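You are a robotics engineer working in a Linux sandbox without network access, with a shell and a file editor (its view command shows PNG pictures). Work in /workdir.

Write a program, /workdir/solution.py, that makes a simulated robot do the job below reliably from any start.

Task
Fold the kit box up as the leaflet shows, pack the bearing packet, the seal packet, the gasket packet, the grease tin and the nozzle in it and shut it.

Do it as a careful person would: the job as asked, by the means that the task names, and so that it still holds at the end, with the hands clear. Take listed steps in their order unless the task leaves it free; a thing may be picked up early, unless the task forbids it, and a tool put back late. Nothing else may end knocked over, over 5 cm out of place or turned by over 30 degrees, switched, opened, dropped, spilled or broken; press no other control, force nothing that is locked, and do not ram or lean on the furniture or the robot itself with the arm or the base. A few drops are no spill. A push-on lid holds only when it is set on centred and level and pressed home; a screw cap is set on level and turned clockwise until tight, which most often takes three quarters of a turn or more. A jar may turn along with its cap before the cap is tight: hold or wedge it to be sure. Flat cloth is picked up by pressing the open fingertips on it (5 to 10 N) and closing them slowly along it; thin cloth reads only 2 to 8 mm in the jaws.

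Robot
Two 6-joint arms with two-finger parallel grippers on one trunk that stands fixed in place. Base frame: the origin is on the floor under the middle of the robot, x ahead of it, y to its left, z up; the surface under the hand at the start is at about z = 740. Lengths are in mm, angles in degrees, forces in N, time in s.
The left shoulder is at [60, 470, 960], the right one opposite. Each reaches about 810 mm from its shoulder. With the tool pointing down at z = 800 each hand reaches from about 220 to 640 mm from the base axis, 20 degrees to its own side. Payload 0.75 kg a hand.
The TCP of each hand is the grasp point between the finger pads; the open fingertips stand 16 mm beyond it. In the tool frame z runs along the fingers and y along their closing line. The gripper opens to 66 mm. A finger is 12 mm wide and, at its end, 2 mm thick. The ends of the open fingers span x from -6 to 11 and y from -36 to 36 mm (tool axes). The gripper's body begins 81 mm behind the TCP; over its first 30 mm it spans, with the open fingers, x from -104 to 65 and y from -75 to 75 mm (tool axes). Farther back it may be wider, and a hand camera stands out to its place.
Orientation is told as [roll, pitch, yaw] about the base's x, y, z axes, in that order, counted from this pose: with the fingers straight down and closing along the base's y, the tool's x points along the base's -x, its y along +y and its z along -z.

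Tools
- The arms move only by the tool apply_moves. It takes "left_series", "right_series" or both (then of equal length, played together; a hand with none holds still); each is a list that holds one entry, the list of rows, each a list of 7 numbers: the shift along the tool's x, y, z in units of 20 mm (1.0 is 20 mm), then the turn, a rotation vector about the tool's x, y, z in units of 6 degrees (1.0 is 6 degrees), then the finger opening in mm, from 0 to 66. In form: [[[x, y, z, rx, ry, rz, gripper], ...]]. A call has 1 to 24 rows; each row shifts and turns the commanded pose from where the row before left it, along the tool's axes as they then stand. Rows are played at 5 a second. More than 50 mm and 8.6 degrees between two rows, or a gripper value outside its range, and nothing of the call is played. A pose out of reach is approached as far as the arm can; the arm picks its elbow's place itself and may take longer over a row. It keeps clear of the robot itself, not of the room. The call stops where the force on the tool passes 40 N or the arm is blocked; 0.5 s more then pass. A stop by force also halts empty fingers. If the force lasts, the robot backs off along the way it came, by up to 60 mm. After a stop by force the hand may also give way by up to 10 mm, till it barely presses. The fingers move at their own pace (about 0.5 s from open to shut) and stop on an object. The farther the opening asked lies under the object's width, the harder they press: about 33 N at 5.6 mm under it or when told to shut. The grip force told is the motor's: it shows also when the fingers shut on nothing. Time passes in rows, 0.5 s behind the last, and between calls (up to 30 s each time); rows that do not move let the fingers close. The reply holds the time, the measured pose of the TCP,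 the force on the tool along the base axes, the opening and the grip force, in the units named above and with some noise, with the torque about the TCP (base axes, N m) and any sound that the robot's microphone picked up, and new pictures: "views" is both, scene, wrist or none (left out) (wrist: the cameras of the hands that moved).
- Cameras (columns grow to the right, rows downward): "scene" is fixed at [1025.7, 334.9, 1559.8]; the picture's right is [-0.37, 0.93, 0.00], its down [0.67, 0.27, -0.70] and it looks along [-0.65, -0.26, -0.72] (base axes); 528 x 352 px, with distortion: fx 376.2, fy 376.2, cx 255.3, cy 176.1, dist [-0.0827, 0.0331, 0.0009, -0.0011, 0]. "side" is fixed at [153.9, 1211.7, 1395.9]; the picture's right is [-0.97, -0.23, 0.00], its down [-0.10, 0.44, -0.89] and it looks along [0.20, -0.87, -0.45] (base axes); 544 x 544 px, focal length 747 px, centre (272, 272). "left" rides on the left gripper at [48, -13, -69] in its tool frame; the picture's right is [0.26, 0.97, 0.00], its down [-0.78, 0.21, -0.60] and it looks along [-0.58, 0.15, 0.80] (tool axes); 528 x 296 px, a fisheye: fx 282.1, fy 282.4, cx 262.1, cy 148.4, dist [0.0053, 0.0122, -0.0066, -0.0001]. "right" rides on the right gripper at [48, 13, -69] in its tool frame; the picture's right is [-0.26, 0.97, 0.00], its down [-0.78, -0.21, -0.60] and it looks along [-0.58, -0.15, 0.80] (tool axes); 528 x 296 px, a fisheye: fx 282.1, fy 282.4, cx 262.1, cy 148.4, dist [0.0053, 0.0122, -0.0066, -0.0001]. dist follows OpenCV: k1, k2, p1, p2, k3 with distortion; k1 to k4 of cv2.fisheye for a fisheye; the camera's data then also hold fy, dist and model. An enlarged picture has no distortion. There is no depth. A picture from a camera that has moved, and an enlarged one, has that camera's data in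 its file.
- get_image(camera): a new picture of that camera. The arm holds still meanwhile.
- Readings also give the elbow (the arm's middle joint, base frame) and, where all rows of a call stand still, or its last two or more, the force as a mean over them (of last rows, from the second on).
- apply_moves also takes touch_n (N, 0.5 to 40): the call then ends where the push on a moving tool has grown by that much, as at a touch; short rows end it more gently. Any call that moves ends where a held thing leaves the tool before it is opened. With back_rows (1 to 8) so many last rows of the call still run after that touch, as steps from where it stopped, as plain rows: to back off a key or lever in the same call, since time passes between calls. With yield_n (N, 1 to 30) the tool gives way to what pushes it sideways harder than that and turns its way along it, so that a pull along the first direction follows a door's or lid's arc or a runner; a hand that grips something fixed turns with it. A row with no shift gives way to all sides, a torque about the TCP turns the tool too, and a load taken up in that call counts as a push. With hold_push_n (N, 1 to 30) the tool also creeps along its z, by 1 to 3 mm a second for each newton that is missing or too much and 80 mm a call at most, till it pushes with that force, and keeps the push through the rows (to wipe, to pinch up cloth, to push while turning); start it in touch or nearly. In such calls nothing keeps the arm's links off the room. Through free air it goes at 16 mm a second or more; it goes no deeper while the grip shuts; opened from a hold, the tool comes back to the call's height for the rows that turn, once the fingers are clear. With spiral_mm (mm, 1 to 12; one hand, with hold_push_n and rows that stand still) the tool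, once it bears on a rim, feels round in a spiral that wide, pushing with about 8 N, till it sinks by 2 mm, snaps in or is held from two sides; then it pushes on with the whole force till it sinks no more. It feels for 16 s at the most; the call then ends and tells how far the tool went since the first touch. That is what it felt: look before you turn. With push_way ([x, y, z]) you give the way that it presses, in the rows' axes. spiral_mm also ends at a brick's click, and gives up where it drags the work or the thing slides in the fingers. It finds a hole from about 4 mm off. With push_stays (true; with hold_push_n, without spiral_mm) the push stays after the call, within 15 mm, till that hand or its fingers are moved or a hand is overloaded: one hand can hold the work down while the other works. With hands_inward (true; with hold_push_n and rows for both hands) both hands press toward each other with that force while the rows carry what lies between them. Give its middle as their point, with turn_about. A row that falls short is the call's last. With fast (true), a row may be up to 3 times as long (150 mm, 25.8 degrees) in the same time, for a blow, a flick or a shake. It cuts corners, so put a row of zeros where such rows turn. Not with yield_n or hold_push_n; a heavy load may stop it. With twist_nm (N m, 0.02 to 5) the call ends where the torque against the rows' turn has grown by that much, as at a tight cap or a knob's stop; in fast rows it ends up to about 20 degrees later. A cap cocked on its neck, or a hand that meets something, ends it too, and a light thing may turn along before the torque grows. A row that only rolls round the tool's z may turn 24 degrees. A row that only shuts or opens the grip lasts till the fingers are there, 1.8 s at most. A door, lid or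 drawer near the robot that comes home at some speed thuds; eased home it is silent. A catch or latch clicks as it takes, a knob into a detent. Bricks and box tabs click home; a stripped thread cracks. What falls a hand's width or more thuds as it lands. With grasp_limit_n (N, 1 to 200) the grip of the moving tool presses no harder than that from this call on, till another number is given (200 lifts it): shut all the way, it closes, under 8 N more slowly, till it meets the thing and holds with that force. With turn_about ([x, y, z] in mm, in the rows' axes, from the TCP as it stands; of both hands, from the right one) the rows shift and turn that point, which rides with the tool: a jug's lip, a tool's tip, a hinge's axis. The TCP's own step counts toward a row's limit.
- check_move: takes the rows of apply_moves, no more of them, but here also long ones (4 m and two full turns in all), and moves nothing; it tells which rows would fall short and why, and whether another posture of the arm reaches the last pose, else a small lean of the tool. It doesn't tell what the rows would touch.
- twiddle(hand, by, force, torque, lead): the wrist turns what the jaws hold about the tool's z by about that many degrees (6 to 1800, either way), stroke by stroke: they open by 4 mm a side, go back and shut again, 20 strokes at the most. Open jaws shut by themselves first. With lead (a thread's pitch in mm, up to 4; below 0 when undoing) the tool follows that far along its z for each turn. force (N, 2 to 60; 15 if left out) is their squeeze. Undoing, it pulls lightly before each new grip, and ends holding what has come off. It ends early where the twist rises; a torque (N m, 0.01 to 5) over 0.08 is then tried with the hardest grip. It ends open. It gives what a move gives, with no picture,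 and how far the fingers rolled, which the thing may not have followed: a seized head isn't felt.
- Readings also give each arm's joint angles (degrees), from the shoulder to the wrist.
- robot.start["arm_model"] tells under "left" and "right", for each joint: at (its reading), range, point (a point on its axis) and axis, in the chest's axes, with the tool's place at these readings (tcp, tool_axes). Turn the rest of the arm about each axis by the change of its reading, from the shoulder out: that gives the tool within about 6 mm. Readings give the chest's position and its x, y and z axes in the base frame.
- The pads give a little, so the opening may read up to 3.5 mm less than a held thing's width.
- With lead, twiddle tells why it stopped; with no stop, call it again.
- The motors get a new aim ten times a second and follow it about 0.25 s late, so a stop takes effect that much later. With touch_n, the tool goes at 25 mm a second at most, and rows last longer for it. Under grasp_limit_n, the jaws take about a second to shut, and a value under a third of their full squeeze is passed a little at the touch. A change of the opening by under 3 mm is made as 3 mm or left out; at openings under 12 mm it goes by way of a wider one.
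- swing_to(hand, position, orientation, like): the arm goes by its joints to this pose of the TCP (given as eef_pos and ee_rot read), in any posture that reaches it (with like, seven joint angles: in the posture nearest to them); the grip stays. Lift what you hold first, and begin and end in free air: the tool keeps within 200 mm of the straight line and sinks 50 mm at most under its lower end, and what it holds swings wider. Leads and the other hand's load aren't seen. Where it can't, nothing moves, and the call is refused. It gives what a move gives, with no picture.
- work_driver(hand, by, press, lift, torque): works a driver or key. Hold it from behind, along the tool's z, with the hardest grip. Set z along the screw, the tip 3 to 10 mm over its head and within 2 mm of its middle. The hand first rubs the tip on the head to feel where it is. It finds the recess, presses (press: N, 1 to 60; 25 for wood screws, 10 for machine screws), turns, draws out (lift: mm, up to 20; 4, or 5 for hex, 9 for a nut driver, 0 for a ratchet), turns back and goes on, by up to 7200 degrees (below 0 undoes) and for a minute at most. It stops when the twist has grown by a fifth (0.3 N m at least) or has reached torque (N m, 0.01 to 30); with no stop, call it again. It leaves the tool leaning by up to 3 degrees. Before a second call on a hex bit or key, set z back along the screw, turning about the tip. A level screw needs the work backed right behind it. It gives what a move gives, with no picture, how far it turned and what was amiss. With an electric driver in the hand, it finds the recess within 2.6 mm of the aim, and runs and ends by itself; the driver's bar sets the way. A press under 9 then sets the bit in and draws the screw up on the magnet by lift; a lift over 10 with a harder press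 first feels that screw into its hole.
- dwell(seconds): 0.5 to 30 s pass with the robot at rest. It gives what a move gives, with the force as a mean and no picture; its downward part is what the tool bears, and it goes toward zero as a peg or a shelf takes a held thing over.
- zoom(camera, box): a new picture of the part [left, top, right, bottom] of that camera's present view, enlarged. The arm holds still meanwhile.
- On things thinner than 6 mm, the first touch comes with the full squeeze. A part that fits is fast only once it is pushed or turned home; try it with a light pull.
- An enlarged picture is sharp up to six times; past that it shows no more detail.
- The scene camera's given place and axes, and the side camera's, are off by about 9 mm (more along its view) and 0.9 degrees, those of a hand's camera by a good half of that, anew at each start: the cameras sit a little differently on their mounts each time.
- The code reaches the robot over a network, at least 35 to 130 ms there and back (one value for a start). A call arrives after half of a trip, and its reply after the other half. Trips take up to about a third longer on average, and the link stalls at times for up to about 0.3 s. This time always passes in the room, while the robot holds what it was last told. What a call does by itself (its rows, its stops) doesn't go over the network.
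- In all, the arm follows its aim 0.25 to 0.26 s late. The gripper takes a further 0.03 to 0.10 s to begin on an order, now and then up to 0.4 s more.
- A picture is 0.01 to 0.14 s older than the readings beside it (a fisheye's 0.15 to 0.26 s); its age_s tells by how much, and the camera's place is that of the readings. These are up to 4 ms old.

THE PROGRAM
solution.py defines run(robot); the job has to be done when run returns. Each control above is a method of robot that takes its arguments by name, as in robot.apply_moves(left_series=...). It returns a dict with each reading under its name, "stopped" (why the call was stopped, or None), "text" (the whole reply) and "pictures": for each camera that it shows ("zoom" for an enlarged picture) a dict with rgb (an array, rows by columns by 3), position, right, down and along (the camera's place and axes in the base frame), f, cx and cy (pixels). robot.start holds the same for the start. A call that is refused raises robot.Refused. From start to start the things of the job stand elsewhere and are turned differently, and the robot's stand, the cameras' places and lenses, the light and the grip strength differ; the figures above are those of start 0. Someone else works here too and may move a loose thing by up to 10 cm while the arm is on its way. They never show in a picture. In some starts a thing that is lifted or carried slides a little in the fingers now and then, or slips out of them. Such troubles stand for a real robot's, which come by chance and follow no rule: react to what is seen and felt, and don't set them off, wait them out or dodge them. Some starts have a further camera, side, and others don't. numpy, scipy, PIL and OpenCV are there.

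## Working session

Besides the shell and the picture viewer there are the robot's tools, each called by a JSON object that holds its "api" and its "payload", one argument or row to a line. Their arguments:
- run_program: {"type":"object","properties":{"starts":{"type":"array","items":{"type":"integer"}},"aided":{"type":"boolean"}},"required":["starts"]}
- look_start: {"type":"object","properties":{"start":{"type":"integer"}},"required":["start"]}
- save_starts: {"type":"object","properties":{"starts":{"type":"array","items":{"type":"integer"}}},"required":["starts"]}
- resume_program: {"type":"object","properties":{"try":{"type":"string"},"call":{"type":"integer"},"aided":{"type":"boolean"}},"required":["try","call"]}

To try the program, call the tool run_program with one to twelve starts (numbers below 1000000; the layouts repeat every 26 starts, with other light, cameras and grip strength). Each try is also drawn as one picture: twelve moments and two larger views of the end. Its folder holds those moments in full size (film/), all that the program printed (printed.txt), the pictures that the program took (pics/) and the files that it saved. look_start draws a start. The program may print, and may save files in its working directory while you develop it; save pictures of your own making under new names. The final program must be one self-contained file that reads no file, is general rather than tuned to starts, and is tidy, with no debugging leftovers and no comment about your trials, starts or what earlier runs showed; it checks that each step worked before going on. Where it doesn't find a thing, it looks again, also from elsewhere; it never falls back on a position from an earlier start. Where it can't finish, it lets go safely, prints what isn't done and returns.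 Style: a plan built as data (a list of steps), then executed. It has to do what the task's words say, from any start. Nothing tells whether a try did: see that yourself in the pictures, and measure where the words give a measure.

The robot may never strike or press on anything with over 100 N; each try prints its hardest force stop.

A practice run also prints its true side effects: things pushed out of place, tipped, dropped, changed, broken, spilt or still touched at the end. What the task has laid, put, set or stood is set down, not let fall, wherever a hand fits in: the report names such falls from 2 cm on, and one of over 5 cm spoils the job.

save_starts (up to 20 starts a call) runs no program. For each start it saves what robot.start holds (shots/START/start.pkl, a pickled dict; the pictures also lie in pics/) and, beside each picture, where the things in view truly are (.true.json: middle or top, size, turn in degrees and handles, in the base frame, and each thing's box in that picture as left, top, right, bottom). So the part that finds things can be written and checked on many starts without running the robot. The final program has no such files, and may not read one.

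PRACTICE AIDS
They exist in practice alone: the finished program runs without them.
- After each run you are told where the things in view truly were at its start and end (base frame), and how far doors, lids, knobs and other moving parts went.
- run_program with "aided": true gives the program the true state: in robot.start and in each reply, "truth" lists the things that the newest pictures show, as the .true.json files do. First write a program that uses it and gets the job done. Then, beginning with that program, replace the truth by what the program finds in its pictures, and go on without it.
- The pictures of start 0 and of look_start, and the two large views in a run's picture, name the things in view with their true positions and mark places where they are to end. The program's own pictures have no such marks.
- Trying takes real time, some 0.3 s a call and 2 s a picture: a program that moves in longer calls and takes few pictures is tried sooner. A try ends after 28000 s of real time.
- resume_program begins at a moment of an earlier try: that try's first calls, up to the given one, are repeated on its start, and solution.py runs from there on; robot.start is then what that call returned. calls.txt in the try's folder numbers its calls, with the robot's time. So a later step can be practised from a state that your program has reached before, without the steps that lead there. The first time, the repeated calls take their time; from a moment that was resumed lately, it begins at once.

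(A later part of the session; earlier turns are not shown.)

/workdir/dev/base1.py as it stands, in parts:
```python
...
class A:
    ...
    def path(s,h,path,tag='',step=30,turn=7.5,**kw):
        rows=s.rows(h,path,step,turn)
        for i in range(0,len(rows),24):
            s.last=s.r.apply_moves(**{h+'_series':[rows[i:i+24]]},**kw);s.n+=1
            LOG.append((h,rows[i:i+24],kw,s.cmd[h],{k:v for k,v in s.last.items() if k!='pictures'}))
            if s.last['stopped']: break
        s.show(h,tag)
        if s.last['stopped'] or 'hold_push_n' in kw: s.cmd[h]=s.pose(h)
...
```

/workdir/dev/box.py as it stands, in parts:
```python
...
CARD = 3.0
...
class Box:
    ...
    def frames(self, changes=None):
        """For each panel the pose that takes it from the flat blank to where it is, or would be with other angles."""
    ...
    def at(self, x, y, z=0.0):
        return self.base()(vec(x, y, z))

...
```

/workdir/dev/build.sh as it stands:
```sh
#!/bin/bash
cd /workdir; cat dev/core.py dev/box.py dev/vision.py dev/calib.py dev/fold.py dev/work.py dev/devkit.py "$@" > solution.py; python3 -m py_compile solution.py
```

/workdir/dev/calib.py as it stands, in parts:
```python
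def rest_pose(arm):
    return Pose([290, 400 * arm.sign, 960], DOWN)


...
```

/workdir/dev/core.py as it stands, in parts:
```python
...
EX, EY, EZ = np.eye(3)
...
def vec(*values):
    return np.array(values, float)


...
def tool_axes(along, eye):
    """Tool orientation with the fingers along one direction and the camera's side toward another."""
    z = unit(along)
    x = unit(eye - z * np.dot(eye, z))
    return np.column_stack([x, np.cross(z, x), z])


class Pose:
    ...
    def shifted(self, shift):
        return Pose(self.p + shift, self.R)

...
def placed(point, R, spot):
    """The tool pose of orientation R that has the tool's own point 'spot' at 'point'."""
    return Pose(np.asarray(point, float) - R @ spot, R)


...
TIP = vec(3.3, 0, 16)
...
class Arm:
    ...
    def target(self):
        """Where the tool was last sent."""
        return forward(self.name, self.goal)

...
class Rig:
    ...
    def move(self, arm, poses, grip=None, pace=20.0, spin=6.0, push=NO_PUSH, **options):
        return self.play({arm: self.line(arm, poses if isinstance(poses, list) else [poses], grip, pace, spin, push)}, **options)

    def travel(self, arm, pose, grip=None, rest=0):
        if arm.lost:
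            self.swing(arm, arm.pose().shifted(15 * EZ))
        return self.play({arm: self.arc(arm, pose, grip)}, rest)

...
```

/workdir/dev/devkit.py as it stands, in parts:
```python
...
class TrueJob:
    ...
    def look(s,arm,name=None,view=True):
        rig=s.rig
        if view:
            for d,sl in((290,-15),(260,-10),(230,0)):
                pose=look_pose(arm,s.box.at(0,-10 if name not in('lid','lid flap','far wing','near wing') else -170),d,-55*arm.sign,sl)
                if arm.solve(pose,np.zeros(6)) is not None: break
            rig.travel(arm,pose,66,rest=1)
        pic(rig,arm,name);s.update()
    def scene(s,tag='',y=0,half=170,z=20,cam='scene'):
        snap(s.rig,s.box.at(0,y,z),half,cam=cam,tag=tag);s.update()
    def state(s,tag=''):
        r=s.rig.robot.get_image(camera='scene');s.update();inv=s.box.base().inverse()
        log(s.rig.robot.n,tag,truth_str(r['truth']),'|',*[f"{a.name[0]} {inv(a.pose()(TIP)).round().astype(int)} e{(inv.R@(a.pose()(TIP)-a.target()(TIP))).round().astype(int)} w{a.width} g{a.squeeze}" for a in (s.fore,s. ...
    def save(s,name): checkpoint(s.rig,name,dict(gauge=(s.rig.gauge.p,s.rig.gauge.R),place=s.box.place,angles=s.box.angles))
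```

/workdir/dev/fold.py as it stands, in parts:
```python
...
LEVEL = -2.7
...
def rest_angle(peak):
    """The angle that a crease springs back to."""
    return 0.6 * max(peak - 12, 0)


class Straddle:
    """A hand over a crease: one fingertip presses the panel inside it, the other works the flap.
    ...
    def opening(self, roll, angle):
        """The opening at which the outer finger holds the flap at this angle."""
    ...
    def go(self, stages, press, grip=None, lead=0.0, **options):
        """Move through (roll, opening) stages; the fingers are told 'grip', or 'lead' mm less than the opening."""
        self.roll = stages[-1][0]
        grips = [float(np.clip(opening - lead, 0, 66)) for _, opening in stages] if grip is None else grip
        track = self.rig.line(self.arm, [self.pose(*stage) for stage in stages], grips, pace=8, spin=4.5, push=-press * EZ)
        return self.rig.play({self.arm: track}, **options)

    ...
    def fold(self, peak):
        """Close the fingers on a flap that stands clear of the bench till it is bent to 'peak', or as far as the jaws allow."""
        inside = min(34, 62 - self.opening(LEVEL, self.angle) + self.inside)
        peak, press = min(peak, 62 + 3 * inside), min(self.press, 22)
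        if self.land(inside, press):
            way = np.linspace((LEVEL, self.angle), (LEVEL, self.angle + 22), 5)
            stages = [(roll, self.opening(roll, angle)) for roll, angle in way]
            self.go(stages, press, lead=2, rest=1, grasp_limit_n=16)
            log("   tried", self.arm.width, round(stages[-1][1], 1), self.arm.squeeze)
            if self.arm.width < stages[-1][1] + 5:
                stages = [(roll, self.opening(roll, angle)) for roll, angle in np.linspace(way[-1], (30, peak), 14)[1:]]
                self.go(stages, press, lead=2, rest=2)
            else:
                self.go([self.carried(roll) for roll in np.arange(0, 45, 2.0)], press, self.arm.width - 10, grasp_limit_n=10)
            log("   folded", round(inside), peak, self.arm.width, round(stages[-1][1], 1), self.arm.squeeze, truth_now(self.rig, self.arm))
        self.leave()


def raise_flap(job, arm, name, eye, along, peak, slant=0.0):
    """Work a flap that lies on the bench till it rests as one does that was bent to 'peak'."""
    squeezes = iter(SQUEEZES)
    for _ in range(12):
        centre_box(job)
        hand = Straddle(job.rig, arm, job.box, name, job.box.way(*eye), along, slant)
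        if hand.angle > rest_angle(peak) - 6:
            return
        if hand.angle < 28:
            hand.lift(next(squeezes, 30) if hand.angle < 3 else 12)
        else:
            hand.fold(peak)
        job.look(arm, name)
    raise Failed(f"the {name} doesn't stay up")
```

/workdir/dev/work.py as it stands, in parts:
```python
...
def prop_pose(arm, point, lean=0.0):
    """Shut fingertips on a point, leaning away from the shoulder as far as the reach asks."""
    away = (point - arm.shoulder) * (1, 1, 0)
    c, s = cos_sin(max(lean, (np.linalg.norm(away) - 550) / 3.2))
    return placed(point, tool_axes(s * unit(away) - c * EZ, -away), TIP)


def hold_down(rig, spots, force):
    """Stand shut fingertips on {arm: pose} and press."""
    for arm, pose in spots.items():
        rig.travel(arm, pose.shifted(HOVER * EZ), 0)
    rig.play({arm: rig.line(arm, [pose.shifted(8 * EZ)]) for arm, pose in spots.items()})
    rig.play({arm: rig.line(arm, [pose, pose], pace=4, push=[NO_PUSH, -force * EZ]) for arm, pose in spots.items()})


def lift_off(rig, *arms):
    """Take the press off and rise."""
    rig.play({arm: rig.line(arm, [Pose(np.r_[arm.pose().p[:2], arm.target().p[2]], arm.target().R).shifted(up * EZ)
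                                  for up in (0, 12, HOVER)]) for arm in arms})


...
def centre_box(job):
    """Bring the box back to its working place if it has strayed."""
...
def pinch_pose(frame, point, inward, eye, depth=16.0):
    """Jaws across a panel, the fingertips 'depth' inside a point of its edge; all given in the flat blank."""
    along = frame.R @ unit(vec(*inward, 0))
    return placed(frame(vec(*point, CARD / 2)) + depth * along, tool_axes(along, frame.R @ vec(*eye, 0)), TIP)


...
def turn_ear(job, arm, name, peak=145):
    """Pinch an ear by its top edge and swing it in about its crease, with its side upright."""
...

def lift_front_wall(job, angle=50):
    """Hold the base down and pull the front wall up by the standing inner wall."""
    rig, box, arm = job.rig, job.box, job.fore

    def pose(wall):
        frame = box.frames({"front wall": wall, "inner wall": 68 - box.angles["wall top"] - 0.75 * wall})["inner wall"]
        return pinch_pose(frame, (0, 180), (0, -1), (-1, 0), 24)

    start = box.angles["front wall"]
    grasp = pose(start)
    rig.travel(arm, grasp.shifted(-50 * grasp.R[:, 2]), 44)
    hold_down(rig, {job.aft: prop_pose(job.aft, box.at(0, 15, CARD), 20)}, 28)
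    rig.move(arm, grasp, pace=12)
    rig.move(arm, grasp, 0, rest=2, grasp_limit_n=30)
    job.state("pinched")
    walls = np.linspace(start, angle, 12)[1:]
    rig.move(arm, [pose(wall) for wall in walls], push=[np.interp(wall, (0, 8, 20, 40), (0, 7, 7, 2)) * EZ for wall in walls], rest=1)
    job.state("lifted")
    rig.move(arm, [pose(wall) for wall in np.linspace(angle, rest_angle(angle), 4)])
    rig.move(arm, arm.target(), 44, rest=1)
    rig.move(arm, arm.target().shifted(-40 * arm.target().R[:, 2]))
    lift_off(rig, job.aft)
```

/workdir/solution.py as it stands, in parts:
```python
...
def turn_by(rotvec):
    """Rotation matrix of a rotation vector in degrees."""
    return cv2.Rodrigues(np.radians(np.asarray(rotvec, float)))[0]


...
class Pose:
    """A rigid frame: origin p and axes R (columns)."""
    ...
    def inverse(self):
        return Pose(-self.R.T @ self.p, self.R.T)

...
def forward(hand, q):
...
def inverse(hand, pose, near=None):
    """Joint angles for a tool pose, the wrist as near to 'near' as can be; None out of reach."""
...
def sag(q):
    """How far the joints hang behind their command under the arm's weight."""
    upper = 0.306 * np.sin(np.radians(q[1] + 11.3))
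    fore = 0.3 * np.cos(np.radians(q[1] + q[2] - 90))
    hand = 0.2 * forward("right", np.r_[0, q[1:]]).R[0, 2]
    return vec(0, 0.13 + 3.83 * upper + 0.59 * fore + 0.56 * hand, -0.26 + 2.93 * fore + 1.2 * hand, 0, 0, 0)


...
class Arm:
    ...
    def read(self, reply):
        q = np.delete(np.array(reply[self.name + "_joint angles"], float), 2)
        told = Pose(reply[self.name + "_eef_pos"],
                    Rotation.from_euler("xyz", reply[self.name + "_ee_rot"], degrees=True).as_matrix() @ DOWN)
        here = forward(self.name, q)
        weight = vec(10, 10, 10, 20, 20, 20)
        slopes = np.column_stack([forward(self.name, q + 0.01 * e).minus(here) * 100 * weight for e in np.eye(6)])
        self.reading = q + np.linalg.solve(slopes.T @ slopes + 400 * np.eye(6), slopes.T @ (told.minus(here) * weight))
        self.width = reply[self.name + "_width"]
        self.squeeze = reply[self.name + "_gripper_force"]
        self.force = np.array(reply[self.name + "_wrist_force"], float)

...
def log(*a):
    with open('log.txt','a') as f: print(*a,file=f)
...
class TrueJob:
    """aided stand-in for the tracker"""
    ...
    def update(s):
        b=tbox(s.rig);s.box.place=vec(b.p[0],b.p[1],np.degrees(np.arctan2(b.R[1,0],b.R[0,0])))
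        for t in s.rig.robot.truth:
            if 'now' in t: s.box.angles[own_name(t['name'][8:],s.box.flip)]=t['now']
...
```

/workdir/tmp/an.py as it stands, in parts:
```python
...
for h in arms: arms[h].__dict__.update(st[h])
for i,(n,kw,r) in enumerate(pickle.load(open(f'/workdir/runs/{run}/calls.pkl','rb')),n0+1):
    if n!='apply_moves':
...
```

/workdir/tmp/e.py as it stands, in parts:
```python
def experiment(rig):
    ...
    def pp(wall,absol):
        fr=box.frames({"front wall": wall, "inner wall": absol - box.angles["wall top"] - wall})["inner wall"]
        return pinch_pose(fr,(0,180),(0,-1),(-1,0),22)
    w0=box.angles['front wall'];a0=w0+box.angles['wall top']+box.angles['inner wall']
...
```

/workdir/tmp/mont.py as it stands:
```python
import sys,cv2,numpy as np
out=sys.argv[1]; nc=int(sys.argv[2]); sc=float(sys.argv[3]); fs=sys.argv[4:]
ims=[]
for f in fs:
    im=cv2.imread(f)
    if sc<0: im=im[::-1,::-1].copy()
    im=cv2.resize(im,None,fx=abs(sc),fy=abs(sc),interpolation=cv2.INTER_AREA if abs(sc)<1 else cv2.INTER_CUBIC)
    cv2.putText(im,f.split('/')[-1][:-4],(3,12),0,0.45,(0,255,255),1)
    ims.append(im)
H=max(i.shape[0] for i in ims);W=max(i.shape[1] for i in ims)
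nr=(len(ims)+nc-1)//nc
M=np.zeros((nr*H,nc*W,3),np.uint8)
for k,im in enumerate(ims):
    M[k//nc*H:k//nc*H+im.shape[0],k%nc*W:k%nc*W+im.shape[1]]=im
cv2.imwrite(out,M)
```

```bash
cd /workdir && d=$(ls -d runs/*|tail -1); cat $d/log.txt; python3 tmp/mont.py tmp/m.png 2 1 $d/pics/*zoom.png
```

```text
Traceback (most recent call last):
  File "solution.py", line 936, in run
    try: experiment(rig)
         ~~~~~~~~~~^^^^^
  File "solution.py", line 1003, in experiment
    rig.move(F,[pp(*v).shifted(-2*EZ) for v in np.linspace((w0,a0),(94,125),14)[1:]],push=box.way(0,-2),rest=1);job.state('up')
    ~~~~~~~~^^^^^^^^^^^^^^^^^^^^^^^^^^^^^^^^^^^^^^^^^^^^^^^^^^^^^^^^^^^^^^^^^^^^^^^^^^^^^^^^^^^^^^^^^^^^^^^^^^^
  File "solution.py", line 293, in move
    return self.play({arm: self.line(arm, poses if isinstance(poses, list) else [poses], grip, pace, spin, push)}, **options)
                           ~~~~~~~~~^^^^^^^^^^^^^^^^^^^^^^^^^^^^^^^^^^^^^^^^^^^^^^^^^^^^^^^^^^^^^^^^^^^^^^^^^^^^
  File "solution.py", line 274, in line
    raise Failed(f"the {arm.name} hand can't reach {pose.p.round()}")
<run_path>.Failed: the left hand can't reach [400.  78. 827.]
[ WARN:0@0.007] global loadsave.cpp:275 findDecoder imread_('runs/038_start0/pics/*zoom.png'): can't open/read file: check file path/integrity
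Traceback (most recent call last):
  File "/workdir/tmp/mont.py", line 7, in <module>
    im=cv2.resize(im,None,fx=abs(sc),fy=abs(sc),interpolation=cv2.INTER_AREA if abs(sc)<1 else cv2.INTER_CUBIC)
cv2.error: OpenCV(4.12.0) /io/opencv/modules/imgproc/src/resize.cpp:4208: error: (-215:Assertion failed) !ssize.empty() in function 'resize'
```

View /workdir/tmp/m.png

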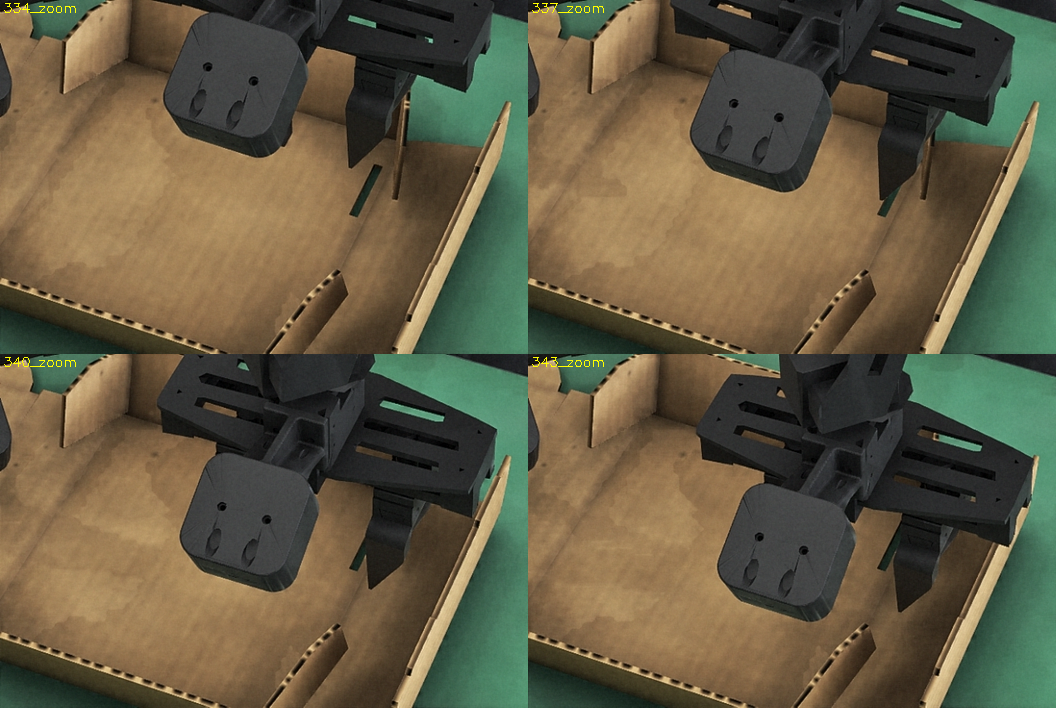

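```bash
cd /workdir && cat > tmp/dry.py <<'E'
# dry run of solution.py's experiment with a kinematic mock: python3 tmp/dry.py <run> <call>
import sys,os,pickle,importlib.util,numpy as np,copy
os.makedirs('/tmp/dry',exist_ok=True);os.chdir('/tmp/dry')
if os.path.exists('log.txt'): os.remove('log.txt')
sp=importlib.util.spec_from_file_location('S','/workdir/solution.py');S=importlib.util.module_from_spec(sp);sp.loader.exec_module(S)
run,call=sys.argv[1],int(sys.argv[2])
lines=open(f'/workdir/runs/{run}/log.txt').read()
calls=pickle.load(open(f'/workdir/runs/{run}/calls.pkl','rb'))
import glob
cks=[pickle.load(open(f,'rb')) for f in glob.glob(f'/workdir/runs/{run}/ck_*.pkl')];ck=[c for c in cks if c[3]==call][0]
class Mock:
    Refused=RuntimeError
    def __init__(s):
        s.cmd={h:S.Pose(*ck[0][h]['command']) for h in('left','right')};s.w={h:ck[0][h]['width'] for h in s.cmd};s.q={}
        s.truth=[c[2]['truth'] for c in calls if c[2].get('truth')][-1];s.start=s.reply()
    def reply(s):
        r=dict(text='',stopped=None,truth=s.truth,pictures={k:ck[1] for k in('scene','left','right','zoom')})
        for h,c in s.cmd.items():
            q=S.inverse(h,c,s.q.get(h))
            if q is None: print('MOCK: command out of reach',h,c.p.round());q=s.q[h]
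            else: q=q+S.sag(q)
            s.q[h]=q;P=S.forward(h,q)
            r.update({h+'_joint angles':np.insert(q,2,0),h+'_eef_pos':P.p,h+'_ee_rot':S.Rotation.from_matrix(P.R@S.DOWN).as_euler('xyz',degrees=True),h+'_width':s.w[h],h+'_gripper_force':9,h+'_wrist_force':[0,0,0]})
        return r
    def apply_moves(s,**k):
        for h in s.cmd:
            for row in k.get(h+'_series',[[]])[0]:
                c=s.cmd[h];s.cmd[h]=S.Pose(c.p+c.R@np.array(row[:3])*20,c.R@S.turn_by(np.array(row[3:6])*6));s.w[h]=row[6];assert 0<=row[6]<=66
        return s.reply()
    def swing_to(s,hand,position,orientation,like): s.cmd[hand]=S.Pose(position,S.Rotation.from_euler('xyz',orientation,degrees=True).as_matrix()@S.DOWN);return s.reply()
    def __getattr__(s,n): return lambda **k:s.reply()
upd=S.TrueJob.update;S.TrueJob.update=lambda s:None
S.run(Mock())
t=open('log.txt').read();i=t.find('Traceback');print('DRY OK' if i<0 else '\n'.join(l[:150] for l in t[i:].split('\n') if not l.strip().startswith(('~','^')))[-900:])
E
sed -i 's/pinch_pose(fr,(0,180),(0,-1),(-1,0),22)/pinch_pose(fr,(-10,180),(0.45,-1),(-1,0),24)/; s/(94,125)/(94,118)/g' tmp/e.py; dev/build.sh tmp/e.py; python3 tmp/dry.py 037_start0 279
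```

```text
DRY OK
```

{"api": "resume_program", "payload": {
  "try": "037_start0",
  "call": 279,
  "aided": true
}}

```text
start 0: the program ran to its end; ended at 590 s after 25 calls; force stops 0; side effects: kit box roll is still touched; kit box inner is still touched; kit box lid is still touched; picture: runs/039_start0/film.png
truly, at the start (base frame, mm): kit box middle [395.0, 81.0, 741.0], turned -178.0 degrees; bearing packet middle [542.0, 337.0, 754.0], turned 144.0 degrees; kit box inside top [395.0, 80.0, 743.0], turned -178.0 degrees; seal packet middle [380.0, 363.0, 753.0], turned 2.0 degrees; gasket packet middle [480.0, 474.0, 749.0], turned 61.0 degrees; grease tin middle [295.0, -305.0, 751.0], turned -36.0 degrees; nozzle middle [463.0, -413.0, 755.0], turned -95.0 degrees; kit box back wall middle [398.0, -24.0, 741.0], turned to -0.0 degrees (shut 90.0, open 0.0); kit box right back ear middle [288.0, -26.0, 741.0], turned to 0.0 degrees (shut 90.0, open 0.0); kit box lid middle [401.0, -124.0, 741.0], turned to 0.0 degrees (shut 90.0, open 0.0); kit box right lid wing middle [301.0, -130.0, 741.0], turned to 0.0 degrees (shut 90.0, open 0.0); kit box inner wall middle [391.0, 240.0, 741.0], turned to 0.0 degrees (shut 90.0, open 0.0); kit box right side middle [285.0, 78.0, 741.0], turned to 0.0 degrees (shut 90.0, open 0.0); kit box wall top middle [392.0, 213.0, 741.0], turned to -0.0 degrees (shut 90.0, open 0.0); kit box left back ear middle [508.0, -20.0, 741.0], turned to 0.0 degrees (shut 90.0, open 0.0); kit box front wall middle [392.0, 187.0, 741.0], turned to -0.0 degrees (shut 90.0, open 0.0)
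truly, at the end (base frame, mm): kit box middle [405.0, 12.0, 741.0], turned -179.0 degrees; bearing packet middle [542.0, 337.0, 754.0], turned 144.0 degrees; kit box inside top [405.0, 10.0, 743.0], turned -179.0 degrees; seal packet middle [380.0, 363.0, 753.0], turned 2.0 degrees; gasket packet middle [480.0, 474.0, 749.0], turned 61.0 degrees; grease tin middle [295.0, -305.0, 751.0], turned -36.0 degrees; nozzle middle [463.0, -413.0, 755.0], turned -95.0 degrees; kit box inner wall middle [404.0, 63.0, 793.0], turned to 73.6 degrees (shut 90.0, open 0.0); kit box wall top middle [404.0, 87.0, 792.0], turned to 14.3 degrees (shut 90.0, open 0.0); kit box back wall middle [406.0, -94.0, 741.0], turned to -0.0 degrees (shut 90.0, open 0.0); kit box front wall middle [404.0, 91.0, 765.0], turned to 95.8 degrees (shut 90.0, open 0.0); kit box lid middle [407.0, -194.0, 741.0], turned to 0.0 degrees (shut 90.0, open 0.0); kit box left front ear middle [473.0, 72.0, 769.0], turned to 128.1 degrees (shut 90.0, open 0.0); kit box right front ear middle [336.0, 72.0, 769.0], turned to 125.8 degrees (shut 90.0, open 0.0); kit box left back ear middle [472.0, -73.0, 770.0], turned to 74.0 degrees (shut 90.0, open 0.0); kit box right back ear middle [340.0, -74.0, 769.0], turned to 75.9 degrees (shut 90.0, open 0.0)
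truly, parts that move: kit box back wall turns from 90 (shut) to 0 (open) degrees: -0 at the start, -0.1 to 0.1 on the way, -0 at the end; kit box right back ear turns from 90 (shut) to 0 (open) degrees: 0 at the start, 0 to 75.9 on the way, 75.9 at the end; kit box lid turns from 90 (shut) to 0 (open) degrees: 0 at the start, 0 to 0.1 on the way, 0 at the end; kit box right lid wing turns from 90 (shut) to 0 (open) degrees: 0 at the start, 0 to 0.1 on the way, 0.1 at the end; kit box inner wall turns from 90 (shut) to 0 (open) degrees: 0 at the start, 0 to 76 on the way, 73.6 at the end; kit box right side turns from 90 (shut) to 0 (open) degrees: 0 at the start, 0 to 0 on the way, 0 at the end; kit box wall top turns from 90 (shut) to 0 (open) degrees: -0 at the start, -0 to 14.3 on the way, 14.3 at the end; kit box left back ear turns from 90 (shut) to 0 (open) degrees: 0 at the start, 0 to 74 on the way, 74 at the end
```

```bash
cd /workdir; d=$(ls -d runs/*|tail -1); cat $d/log.txt; rm tmp/m.png; python3 tmp/mont.py tmp/m.png 2 1 $d/pics/*zoom.png
```

```text
284 up box[405, 12, 742] y1 t0 FW=92 IW=27 LBE=74 LFE=96 RBE=76 RFE=96 WT=2 | l [-2 67 74] e[-2  0  0] w2.2 g21.2 r [  -3 -148    3] e[-3  2  0] w0.0 g25.8
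288 rest box[405, 12, 742] y1 t0 FW=45 IW=52 LBE=74 LW=15 RBE=76 RFE=73 WT=2 | l [-16 106 100] e[ 0  1 -1] w44.2 g0.1 r [  -3 -148    3] e[-3  2  0] w0.0 g26.2
CHECKPOINT up call 289
293 (90, 8, 65, 66) box[405, 12, 742] y1 t0 FW=88 IW=72 LBE=74 LFE=108 RBE=76 RFE=105 WT=5 | l [-2 81 65] e[-2 -4  0] w65.9 g0.1 r [  -3 -148    3] e[-3  2  0] w0.0 g25.9
294 snap  box[405, 12, 742] y1 t0 FW=89 IW=72 LBE=74 LFE=108 RBE=76 RFE=105 WT=5
296 (90, 25, 85, 66) box[405, 12, 741] y1 t0 FW=97 IW=70 LBE=74 LFE=124 RBE=76 RFE=120 WT=8 | l [-1 70 58] e[ -1 -13  12] w65.9 g0.0 r [  -2 -148    3] e[-2  2  0] w0.0 g25.6
297 snap  box[405, 12, 741] y1 t0 FW=97 IW=70 LBE=74 LFE=124 RBE=76 RFE=120 WT=8
299 (90, 45, 85, 33) box[405, 12, 741] y1 t0 FW=96 IW=76 LBE=74 LFE=126 RBE=76 RFE=122 WT=9 | l [-1 58 54] e[ -1 -12  19] w35.8 g10.0 r [  -2 -148    3] e[-2  2  0] w0.0 g26.3
300 snap  box[405, 12, 741] y1 t0 FW=96 IW=76 LBE=74 LFE=126 RBE=76 RFE=122 WT=9
302 (90, 70, 85, 22) box[405, 12, 741] y1 t0 FW=96 IW=73 LBE=74 LFE=128 RBE=76 RFE=126 WT=14 | l [ 4 61 54] e[  4 -11  30] w25.9 g13.2 r [  -2 -148    3] e[-2  2  0] w0.0 g25.8
303 snap  box[405, 12, 741] y1 t0 FW=96 IW=73 LBE=74 LFE=128 RBE=76 RFE=126 WT=14
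CHECKPOINT over call 304
```

View /workdir/tmp/m.png

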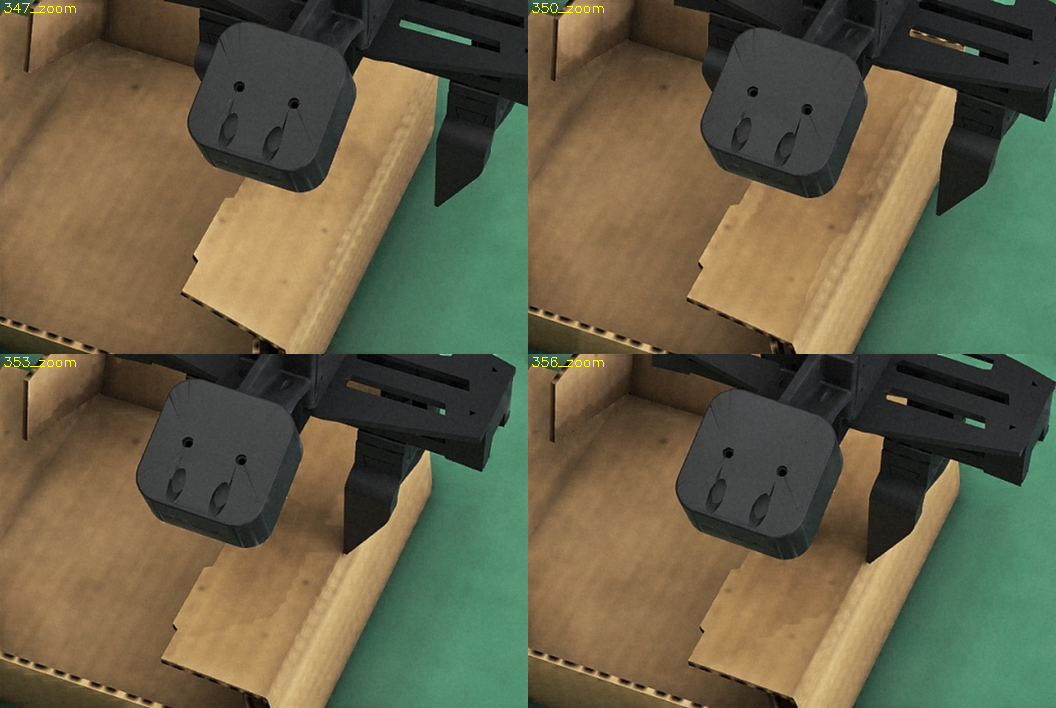

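```bash
cd /workdir; grep -v '!!' runs/020_start0/log.txt | cut -c1-200 | tail -32
```

```text
104 hold r at [ 43.5 -52.4   3.2] e [-1.5  2.6 -0.3] F [ 2.8  3.  16.8] w 0.0 | box[406, 66, 741] y0 t0 RS=66
106 ready l at [-113.4   45.5   35.2] e [ 1.6  0.5 -0.8] F [ 1.3 -0.7  2.7] w 65.9 | box[406, 66, 741] y0 t0 RS=66
108 al70 l at [-102.7   43.2   36.3] e [-1.8 -1.8 -0.4] F [-4.   3.6  1.4] w 65.9 | box[406, 66, 741] y0 t0 RS=74
110 al80 l at [-97.5  43.4  37.6] e [-3.  -1.6 -1.1] F [-5.   3.8  1.6] w 65.9 | box[406, 66, 741] y0 t0 RS=81
112 al90 l at [-91.3  43.4  38.3] e [-3.3 -1.6 -1.2] F [-5.5  3.9  2. ] w 65.9 | box[406, 66, 741] y0 t0 RS=89
114 al105 l at [-83.3  42.8  37.6] e [-5.2 -2.2 -1. ] F [-6.7  3.4  1.8] w 65.9 | box[406, 66, 741] y0 t0 RS=100
116 al120 l at [-75.1  42.9  35.3] e [-6.3 -2.1  0.1] F [-6.5  3.7  3.1] w 65.9 | box[406, 66, 741] y0 t0 RS=114
118 al135 l at [-64.7  42.6  29. ] e [-4.  -2.4 -0.5] F [-7.1  4.1  4.7] w 65.9 | box[406, 66, 741] y0 t0 RS=133
120 released l at [-114.8   43.4   43.1] e [ 0.2 -1.6  1.1] F [ 4.9 -4.1 -3.1] w 65.9 | box[406, 66, 741] y0 t0 RS=71
122 ready l at [-116.2   43.6   36.3] e [-1.2 -1.4  0.3] F [ 0.9 -0.7  2.6] w 65.9 | box[406, 66, 741] y0 t0 RS=71
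129 al135 l at [-65.   42.5  30. ] e [-4.3 -2.5  0.5] F [-7.2  3.7  4.5] w 65.9 | box[406, 65, 741] y0 t0 RS=132
131 al150 l at [-60.9  42.6  25.2] e [-6.6 -2.4  3.4] F [-8.8  7.4  9.9] w 65.9 | box[406, 65, 741] y0 t0 RBE=-14 RFE=-14 RS=142
133 released l at [-115.    43.8   42.6] e [-0.  -1.2  0.6] F [ 4.1 -3.4 -2.2] w 65.9 | box[406, 65, 741] y0 t0 RBE=-2 RFE=-2 RS=78
135 ready l at [-115.7   45.    35.9] e [-0.7  0.  -0.1] F [ 0.6 -0.6  1.8] w 65.9 | box[406, 65, 741] y0 t0 RBE=-2 RFE=-2 RS=78
142 al135 l at [-64.7  42.7  29.7] e [-4.1 -2.3  0.3] F [-7.3  4.6  3.5] w 65.9 | box[406, 65, 741] y0 t0 RBE=-2 RFE=-2 RS=132
144 al150 l at [-60.6  42.9  24.6] e [-6.2 -2.1  2.8] F [-10.7   9.9  12.4] w 65.9 | box[406, 65, 741] y0 t0 RBE=-17 RFE=-17 RS=143
146 al160 l at [-58.   42.7  21.5] e [-6.7 -2.3  5.6] F [-11.3   9.6  16. ] w 65.9 | box[406, 65, 741] y0 t0 RBE=-33 RFE=-33 RS=148
148 al170 l at [-55.   42.5  15.5] e [-5.6 -2.5  5.9] F [-9.9  8.  13.3] w 65.9 | box[406, 65, 741] y0 t0 RBE=-72 RFE=-72 RS=159
150 released l at [-114.5   43.6   42.9] e [ 0.5 -1.4  0.9] F [ 4.2 -3.  -3. ] w 65.9 | box[406, 65, 741] y0 t0 RBE=-34 RFE=-34 RS=88
153 drag1 r at [ 43.2 -53.9   3.2] e [-1.8  1.1 -0.3] F [-0.7 -2.8 12.5] w 0.0 | box[406, 65, 741] y0 t0 RBE=-34 RFE=-34 RS=88
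154 drag2 r at [ 43.1 -54.    3.2] e [-1.9  1.  -0.3] F [-1.7 -2.4 11.4] w 0.0 | box[406, 65, 741] y0 t0 RBE=-34 RFE=-34 RS=88
155 drag3 r at [ 43.1 -54.    3.2] e [-1.9  1.  -0.3] F [ 1.3 -0.1 11.4] w 0.0 | box[406, 65, 741] y0 t0 RBE=-34 RFE=-34 RS=88
156 drag4 r at [ 43.  -54.    3.3] e [-2.   1.  -0.2] F [ 2.1  2.5 11.9] w 0.0 | box[406, 65, 741] y0 t0 RBE=-34 RFE=-34 RS=88
157 drag5 r at [ 42.5 -54.3   3.2] e [-2.5  0.7 -0.3] F [ 2.4  2.2 12.4] w 0.0 | box[405, 65, 741] y0 t0 RBE=-34 RFE=-34 RS=88
158 drag6 r at [ 42.3 -54.7   3.4] e [-2.7  0.3 -0.1] F [ 2.   2.5 11.8] w 0.0 | box[405, 64, 741] y0 t0 RBE=-34 RFE=-34 RS=88
159 drag7 r at [ 41.7 -55.1   3.2] e [-3.3 -0.1 -0.3] F [ 3.3  3.4 13.1] w 0.0 | box[404, 64, 741] y0 t0 RBE=-34 RFE=-34 RS=88
CHECKPOINT b call 160
```

```bash
cd /workdir
python3 - <<'E'
s=open('/workdir/dev/fold.py').read()
s=s.replace("inside = min(34, 62 - self.opening(LEVEL, self.angle) + self.inside)","inside = min(42, 62 - self.opening(LEVEL, self.angle) + self.inside)")
s=s.replace("np.linspace(way[-1], (30, peak), 14)[1:]]\n                self.go(stages, press, lead=2, rest=2)","np.linspace(way[-1], (34, peak), 14)[1:]]\n                self.go(stages, press, lead=4, rest=2, grasp_limit_n=26)")
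s=s.replace("if hand.angle > rest_angle(peak) - 6:","if hand.angle > rest_angle(peak) - 7:")
open('/workdir/dev/fold.py','w').write(s)
s=open('/workdir/dev/work.py').read()
a=s.index("def lift_front_wall(")
s=s[:a]+'''def lift_front_wall(job):
    """Pull the front wall up by the standing inner wall: first with the base held down beside the crease, then from farther off."""
    rig, box, arm = job.rig, job.box, job.fore

    def pose(wall, slope):
        frame = box.frames({"front wall": wall, "inner wall": slope - box.angles["wall top"] - wall})["inner wall"]
        return pinch_pose(frame, (-10, 180), (0.4, -1), (-1, 0), 25)

    start = box.angles["front wall"], sum(box.angles[name] for name in ("front wall", "wall top", "inner wall"))
    grasp = pose(*start)
    rig.travel(arm, grasp.shifted(-50 * grasp.R[:, 2]), 44)
    rig.move(arm, grasp, pace=12)
    if start[0] < 8:
        hold_down(rig, {job.aft: prop_pose(job.aft, box.at(0, 15, CARD), 20)}, 28)
        rig.move(arm, grasp, 0, rest=2, grasp_limit_n=30)
        way = np.linspace(start, (45, 76), 12)[1:]
        rig.move(arm, [pose(*stage) for stage in way], push=[np.interp(wall, (0, 8, 20, 40), (0, 7, 7, 2)) * EZ for wall, _ in way], rest=1)
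        job.state("broken")
        start = 22, 76
        rig.move(arm, pose(*start))
        lift_off(rig, job.aft)
    hold_down(rig, {job.aft: prop_pose(job.aft, box.at(0, -110, CARD))}, 22)
    rig.move(arm, arm.target(), 0, rest=2, grasp_limit_n=20)
    rig.move(arm, [pose(*stage).shifted(-2 * EZ) for stage in np.linspace(start, (92, 118), 14)[1:]], push=box.way(0, -2), rest=1)
    job.state("up")
    rig.move(arm, [pose(*stage) for stage in np.linspace((92, 118), (48, 98), 6)[1:]])
    rig.move(arm, arm.target(), 44, rest=1)
    rig.move(arm, arm.target().shifted(-40 * arm.target().R[:, 2]))
'''
open('/workdir/dev/work.py','w').write(s)
E
cat > tmp/over.py <<'E'
def over(job):
    rig,box,F=job.rig,job.box,job.fore
    ax=tool_axes(-EZ,box.way(-1,0))
    def pose(fw,wt,iw,w,r=32):
        tip=box.frames({'front wall':fw,'wall top':wt,'inner wall':iw})['inner wall'](vec(0,135.3+r,0))
        return placed(tip+box.way(0,w/2),ax,TIP),w
    a0=vec(*[box.angles[n] for n in('front wall','wall top','inner wall')],66)
    p,w=pose(*a0);rig.travel(F,p.shifted(box.way(0,25,45)),w);rig.move(F,p.shifted(box.way(0,25)))
    last=a0
    for a,push in(((84,6,72,66),(0,-1.2,-1)),((86,12,100,66),(0,0,-4)),((88,25,105,36),(0,0,-4)),((90,55,100,24),(0,0,-4))):
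        st=[pose(*v) for v in np.linspace(last,a,9)[1:]];last=a
        rig.move(F,[s[0] for s in st],[s[1] for s in st],push=box.way(*push),rest=1,grasp_limit_n=30);job.state(str(a));job.scene(y=50,half=110)
    job.save('over')
E
cat > tmp/e.py <<'E'
def experiment(rig):
    job=TrueJob(rig,'035_start0/ck_sides.pkl');F,A=job.fore,job.aft;job.home=vec(395,10,0)
    for nm,al,sl in(('far side',40,12),('near side',50,0)):
        Straddle(rig,F,job.box,nm,job.box.way(0,1),al,sl).fold(146);job.look(F)
    centre_box(job)
    hold_down(rig,{A:prop_pose(A,job.box.at(0,-170,CARD))},22)
    for nm in('near front ear','far front ear'):
        turn_ear(job,F,nm,103)
    lift_off(rig,A);rig.travel(F,rest_pose(F))
    hold_down(rig,{F:prop_pose(F,job.box.at(0,150,CARD))},22)
    for nm in('near back ear','far back ear'):
        turn_ear(job,A,nm)
    lift_off(rig,F);rig.travel(A,rest_pose(A));job.look(F)
    job.save('ears')
    raise_flap(job,F,'inner wall',(-1,0),0,115)
    lift_front_wall(job);job.state('rest');job.save('up')
    over(job)
E
sed -i 's/    job.state("turned")\n//' dev/work.py; dev/build.sh tmp/over.py tmp/e.py; python3 tmp/dry.py 035_start0 174
```

```text
Traceback (most recent call last):
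  File "/workdir/solution.py", line 942, in run
    try: experiment(rig)
  File "/workdir/solution.py", line 1029, in experiment
    raise_flap(job,F,'inner wall',(-1,0),0,115)
  File "/workdir/solution.py", line 749, in raise_flap
    hand.lift(next(squeezes, 30) if hand.angle < 3 else 12)
  File "/workdir/solution.py", line 720, in lift
    self.leave()
  File "/workdir/solution.py", line 703, in leave
    self.go([(self.roll, width)], 9, lead=1)
  File "/workdir/solution.py", line 690, in go
    track = self.rig.line(self.arm, [self.pose(*stage) for stage in stages], grips, pace=8, spin=4.5, push=-press * EZ)
  File "/workdir/solution.py", line 274, in line
    raise Failed(f"the {arm.name} hand can't reach {pose.p.round()}")
S.Failed: the left hand can't reach [386. 136. 761.]
```

{"api": "resume_program", "payload": {
  "try": "035_start0",
  "call": 174,
  "aided": true
}}

```text
start 0: the program ran to its end; ended at 635 s after 159 calls; force stops 0; side effects: kit box back is still touched; picture: runs/040_start0/film.png
truly, at the start (base frame, mm): kit box middle [395.0, 81.0, 741.0], turned -178.0 degrees; bearing packet middle [542.0, 337.0, 754.0], turned 144.0 degrees; kit box inside top [395.0, 80.0, 743.0], turned -178.0 degrees; seal packet middle [380.0, 363.0, 753.0], turned 2.0 degrees; gasket packet middle [480.0, 474.0, 749.0], turned 61.0 degrees; grease tin middle [295.0, -305.0, 751.0], turned -36.0 degrees; nozzle middle [463.0, -413.0, 755.0], turned -95.0 degrees; kit box back wall middle [398.0, -24.0, 741.0], turned to -0.0 degrees (shut 90.0, open 0.0); kit box right back ear middle [288.0, -26.0, 741.0], turned to 0.0 degrees (shut 90.0, open 0.0); kit box lid middle [401.0, -124.0, 741.0], turned to 0.0 degrees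 (shut 90.0, open 0.0); kit box right lid wing middle [301.0, -130.0, 741.0], turned to 0.0 degrees (shut 90.0, open 0.0); kit box inner wall middle [391.0, 240.0, 741.0], turned to 0.0 degrees (shut 90.0, open 0.0); kit box right side middle [285.0, 78.0, 741.0], turned to 0.0 degrees (shut 90.0, open 0.0); kit box wall top middle [392.0, 213.0, 741.0], turned to -0.0 degrees (shut 90.0, open 0.0); kit box left back ear middle [508.0, -20.0, 741.0], turned to 0.0 degrees (shut 90.0, open 0.0); kit box front wall middle [392.0, 187.0, 741.0], turned to -0.0 degrees (shut 90.0, open 0.0)
truly, at the end (base frame, mm): kit box middle [413.0, -8.0, 741.0], turned -180.0 degrees; bearing packet middle [542.0, 337.0, 754.0], turned 144.0 degrees; kit box inside top [413.0, -10.0, 743.0], turned -180.0 degrees; seal packet middle [380.0, 363.0, 753.0], turned 2.0 degrees; gasket packet middle [480.0, 474.0, 749.0], turned 61.0 degrees; grease tin middle [295.0, -305.0, 751.0], turned -36.0 degrees; nozzle middle [463.0, -413.0, 755.0], turned -95.0 degrees; kit box back wall middle [413.0, -114.0, 741.0], turned to -0.0 degrees (shut 90.0, open 0.0); kit box front wall middle [412.0, 97.0, 742.0], turned to 0.2 degrees (shut 90.0, open 0.0); kit box right back ear middle [347.0, -94.0, 769.0], turned to 73.4 degrees (shut 90.0, open 0.0); kit box wall top middle [412.0, 124.0, 742.0], turned to 3.3 degrees (shut 90.0, open 0.0); kit box right front ear middle [344.0, 88.0, 769.0], turned to 51.4 degrees (shut 90.0, open 0.0); kit box inner wall middle [412.0, 139.0, 762.0], turned to 55.4 degrees (shut 90.0, open 0.0); kit box left front ear middle [483.0, 88.0, 770.0], turned to 51.1 degrees (shut 90.0, open 0.0); kit box left back ear middle [480.0, -94.0, 770.0], turned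 to 74.0 degrees (shut 90.0, open 0.0); kit box lid middle [413.0, -214.0, 741.0], turned to 0.0 degrees (shut 90.0, open 0.0)
truly, parts that move: kit box back wall turns from 90 (shut) to 0 (open) degrees: -0 at the start, -1.2 to 6 on the way, -0 at the end; kit box right back ear turns from 90 (shut) to 0 (open) degrees: 0 at the start, -11.1 to 143.5 on the way, 73.4 at the end; kit box lid turns from 90 (shut) to 0 (open) degrees: 0 at the start, 0 to 1.4 on the way, 0 at the end; kit box right lid wing turns from 90 (shut) to 0 (open) degrees: 0 at the start, 0 to 0.1 on the way, 0.1 at the end; kit box inner wall turns from 90 (shut) to 0 (open) degrees: 0 at the start, 0 to 104.1 on the way, 55.4 at the end; kit box right side turns from 90 (shut) to 0 (open) degrees: 0 at the start, 0 to 139.9 on the way, 79.4 at the end; kit box wall top turns from 90 (shut) to 0 (open) degrees: -0 at the start, -0.3 to 15.6 on the way, 3.3 at the end; kit box left back ear turns from 90 (shut) to 0 (open) degrees: 0 at the start, -0.5 to 143.5 on the way, 74 at the end
```

```bash
cd /workdir; d=$(ls -d runs/*|tail -1); cat $d/log.txt; rm tmp/m.png; python3 tmp/mont.py tmp/m.png 2 1 $d/pics/*zoom.png
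```

```text
   tried 42.6 43.6 7.3
   folded 42 146 22.4 25.6 0.9 box[388, 27, 741] y4 t0 LS=134 RS=73
189 pic None l box[383, 23, 742] y4 t0 LS=76 RS=73
   tried 41.3 43.6 0.0
   folded 42 146 23.4 25.6 4.1 box[383, 23, 741] y4 t0 LS=76 RBE=-11 RFE=-11 RS=140
204 pic None l box[387, 25, 742] y3 t0 LS=76 RS=80
213 pic None l box[402, 6, 742] y1 t0 LS=76 RS=80
221 turned box[402, 6, 742] y1 t0 LW=15 RFE=103 RS=76 | l [-58  69  34] e[-1 -2  2] w2.6 g13.9 r [  -1 -170    3] e[-1  0  0] w0.0 g24.1
229 turned box[402, 6, 743] y1 t0 LFE=102 LS=82 LW=15 | l [56 71 31] e[-1  0 -1] w2.6 g14.9 r [  -1 -170    3] e[-1  0  0] w0.0 g24.2
242 turned box[402, 6, 742] y1 t0 FW=-1 LFE=51 RBE=144 RFE=51 RS=81 | l [ -2 149   3] e[-2 -1  0] w0.0 g25.0 r [-71 -53  29] e[-1  1 -3] w3.2 g13.5
250 turned box[402, 6, 744] y1 t0 BW=-1 FW=-2 IW=2 LBE=144 LFE=51 LS=87 RBE=74 RFE=51 WT=1 | l [ -2 149   3] e[-2 -1  0] w0.0 g25.3 r [ 69 -51  29] e[-1  2 -3] w2.6 g12.7
257 pic None l box[402, 6, 742] y1 t0 LFE=51 LS=77 RBE=74 RFE=51 RS=80
CHECKPOINT ears call 258
   caught 60.5 59.2 9.4
   rolled (np.float64(40.0), np.float64(55.74339515840905)) 54.1 7.9 box[405, 3, 741] y1 t0 IW=38 LBE=74 LFE=51 LS=77 RBE=74 RFE=51 RS=80 WT=15
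271 pic inner wall l box[401, 2, 742] y1 t0 IW=15 LFE=51 LS=77 RBE=74 RFE=51 RS=80 WT=3
   caught 59.8 56.3 9.9
   rolled (np.float64(38.0), np.float64(50.7835171093149)) 39.7 0.1 box[404, 0, 742] y1 t0 IW=79 LBE=74 LFE=51 LS=77 RBE=74 RFE=51 RS=80 WT=12
284 pic inner wall l box[402, 0, 742] y1 t0 IW=41 LFE=51 LS=76 RBE=74 RFE=51 RS=80 WT=5
   tried 44.8 47.1 0.1
   folded 32 115 27.2 31.3 0.0 box[405, -1, 742] y1 t0 IW=104 LBE=74 LFE=59 LS=76 RBE=74 RFE=59 RS=80 WT=15
296 pic inner wall l box[403, -2, 742] y1 t0 IW=55 LFE=51 LS=76 RBE=74 RFE=51 RS=80 WT=5
   !! 303 left hand out of reach, approached as far as the arm can: row 5 (row 5: the arm can't take that pose from this posture; short by 3
304 broken box[404, -1, 741] y1 t0 FW=13 IW=46 LFE=51 LS=76 RBE=74 RFE=51 RS=80 WT=5 | l [  0 142  32] e[0 0 0] w1.9 g33.1 r [-5 19  5] e[-4  5  2] w0.0 g26.1
   !! 305 left hand out of reach, approached as far as the arm can: row 1 (row 1: the arm can't take that pose from this posture; short by 2
   !! 311 left hand out of reach, approached as far as the arm can: row 1 (row 1: joint 6 at its end (1 is at the shoulder); short by 20.0 m
312 up box[412, -9, 750] y0 t6 BW=6 FW=4 IW=50 LBE=74 LFE=51 RBE=73 RFE=51 WT=4 | l [  0 142  47] e[0 0 0] w2.2 g20.5 r [  -8 -100    3] e[-2  2  0] w0.0 g25.2
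   !! 313 left hand out of reach, approached as far as the arm can: row 1 (row 1: joint 6 at its end (1 is at the shoulder); short by 18.0 m
316 rest box[413, -8, 741] y0 t0 FW=2 IW=55 LBE=74 LFE=51 RBE=73 RFE=51 WT=4 | l [ -2 142  98] e[ 16 -13  17] w44.2 g0.2 r [  -9 -101    3] e[-2  1  0] w0.0 g25.4
CHECKPOINT up call 317
322 (84, 6, 72, 66) box[413, -8, 741] y0 t0 IW=55 LBE=74 LFE=51 RBE=73 RFE=51 WT=3 | l [-5 83 65] e[-5 -6 -2] w65.9 g0.0 r [  -9 -102    3] e[-2  1  0] w0.0 g26.2
323 snap  box[413, -8, 741] y0 t0 IW=55 LBE=74 LFE=51 RBE=73 RFE=51 WT=3
325 (86, 12, 100, 66) box[413, -8, 741] y0 t0 IW=55 LBE=74 LFE=51 RBE=73 RFE=51 WT=3 | l [-5 85 40] e[-5 -1 -7] w65.9 g0.0 r [  -9 -102    3] e[-2  1  0] w0.0 g25.8
326 snap  box[413, -8, 741] y0 t0 IW=55 LBE=74 LFE=51 RBE=73 RFE=51 WT=3
328 (88, 25, 105, 36) box[413, -8, 741] y0 t0 IW=55 LBE=74 LFE=51 RBE=73 RFE=51 WT=3 | l [-2 74 31] e[-2  1 -5] w35.8 g0.2 r [  -9 -102    3] e[-2  1  0] w0.0 g25.4
329 snap  box[413, -8, 741] y0 t0 IW=55 LBE=74 LFE=51 RBE=73 RFE=51 WT=3
331 (90, 55, 100, 24) box[413, -8, 741] y0 t0 IW=55 LBE=74 LFE=51 RBE=73 RFE=51 WT=3 | l [-4 73 18] e[-4  0 -6] w24.0 g0.1 r [  -9 -101    3] e[-2  1  0] w0.0 g26.3
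332 snap  box[413, -8, 741] y0 t0 IW=55 LBE=74 LFE=51 RBE=73 RFE=51 WT=3
CHECKPOINT over call 333
```

```bash
cd /workdir; python3 - <<'E'
import pickle
c=pickle.load(open('runs/040_start0/calls.pkl','rb'))
for i,(n,k,r) in enumerate(c):
    if 299<=i+175<=305:
        print(i+175,n,r['left_joint angles'],r['left_eef_pos'],[x[:330] for x in r['text'].split('\n') if 'reach' in x])
E
python3 -c "
import pickle;s=pickle.load(open('/workdir/runs/040_start0/ck_up.pkl','rb'))[0];print(s['left']['errors'].round(1))"
```

```text
299 apply_moves [42.6, 28.2, 0.0, 122.7, -37.4, -12.2, 85.5] [384.6, 137.1, 779.9] []
300 apply_moves [42.6, 28.2, 0.0, 122.7, -37.4, -12.2, 85.5] [384.7, 136.9, 780.0] []
301 apply_moves [42.6, 28.2, 0.0, 122.6, -37.4, -12.2, 85.5] [384.9, 136.4, 779.8] []
302 apply_moves [42.7, 28.3, 0.0, 122.6, -35.4, -12.0, 83.3] [385.6, 137.2, 779.6] []
303 apply_moves [44.6, 25.9, 0.0, 120.7, -75.4, -4.2, 124.3] [379.2, 134.9, 788.9] ["left hand out of reach, approached as far as the arm can: row 5 (row 5: the arm can't take that pose from this posture; short by 3.0 mm and 2.0 degrees)"]
[-0.9 -0.   0.1  0.9  3.5  1.   3.7  3.7 -2.1 -0.6  0.2 -0.4  0.   0.1
  0.1 -0.   0.1  0.1]Traceback (most recent call last):
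  File "<stdin>", line 5, in <module>
KeyError: 'left_joint angles'
```

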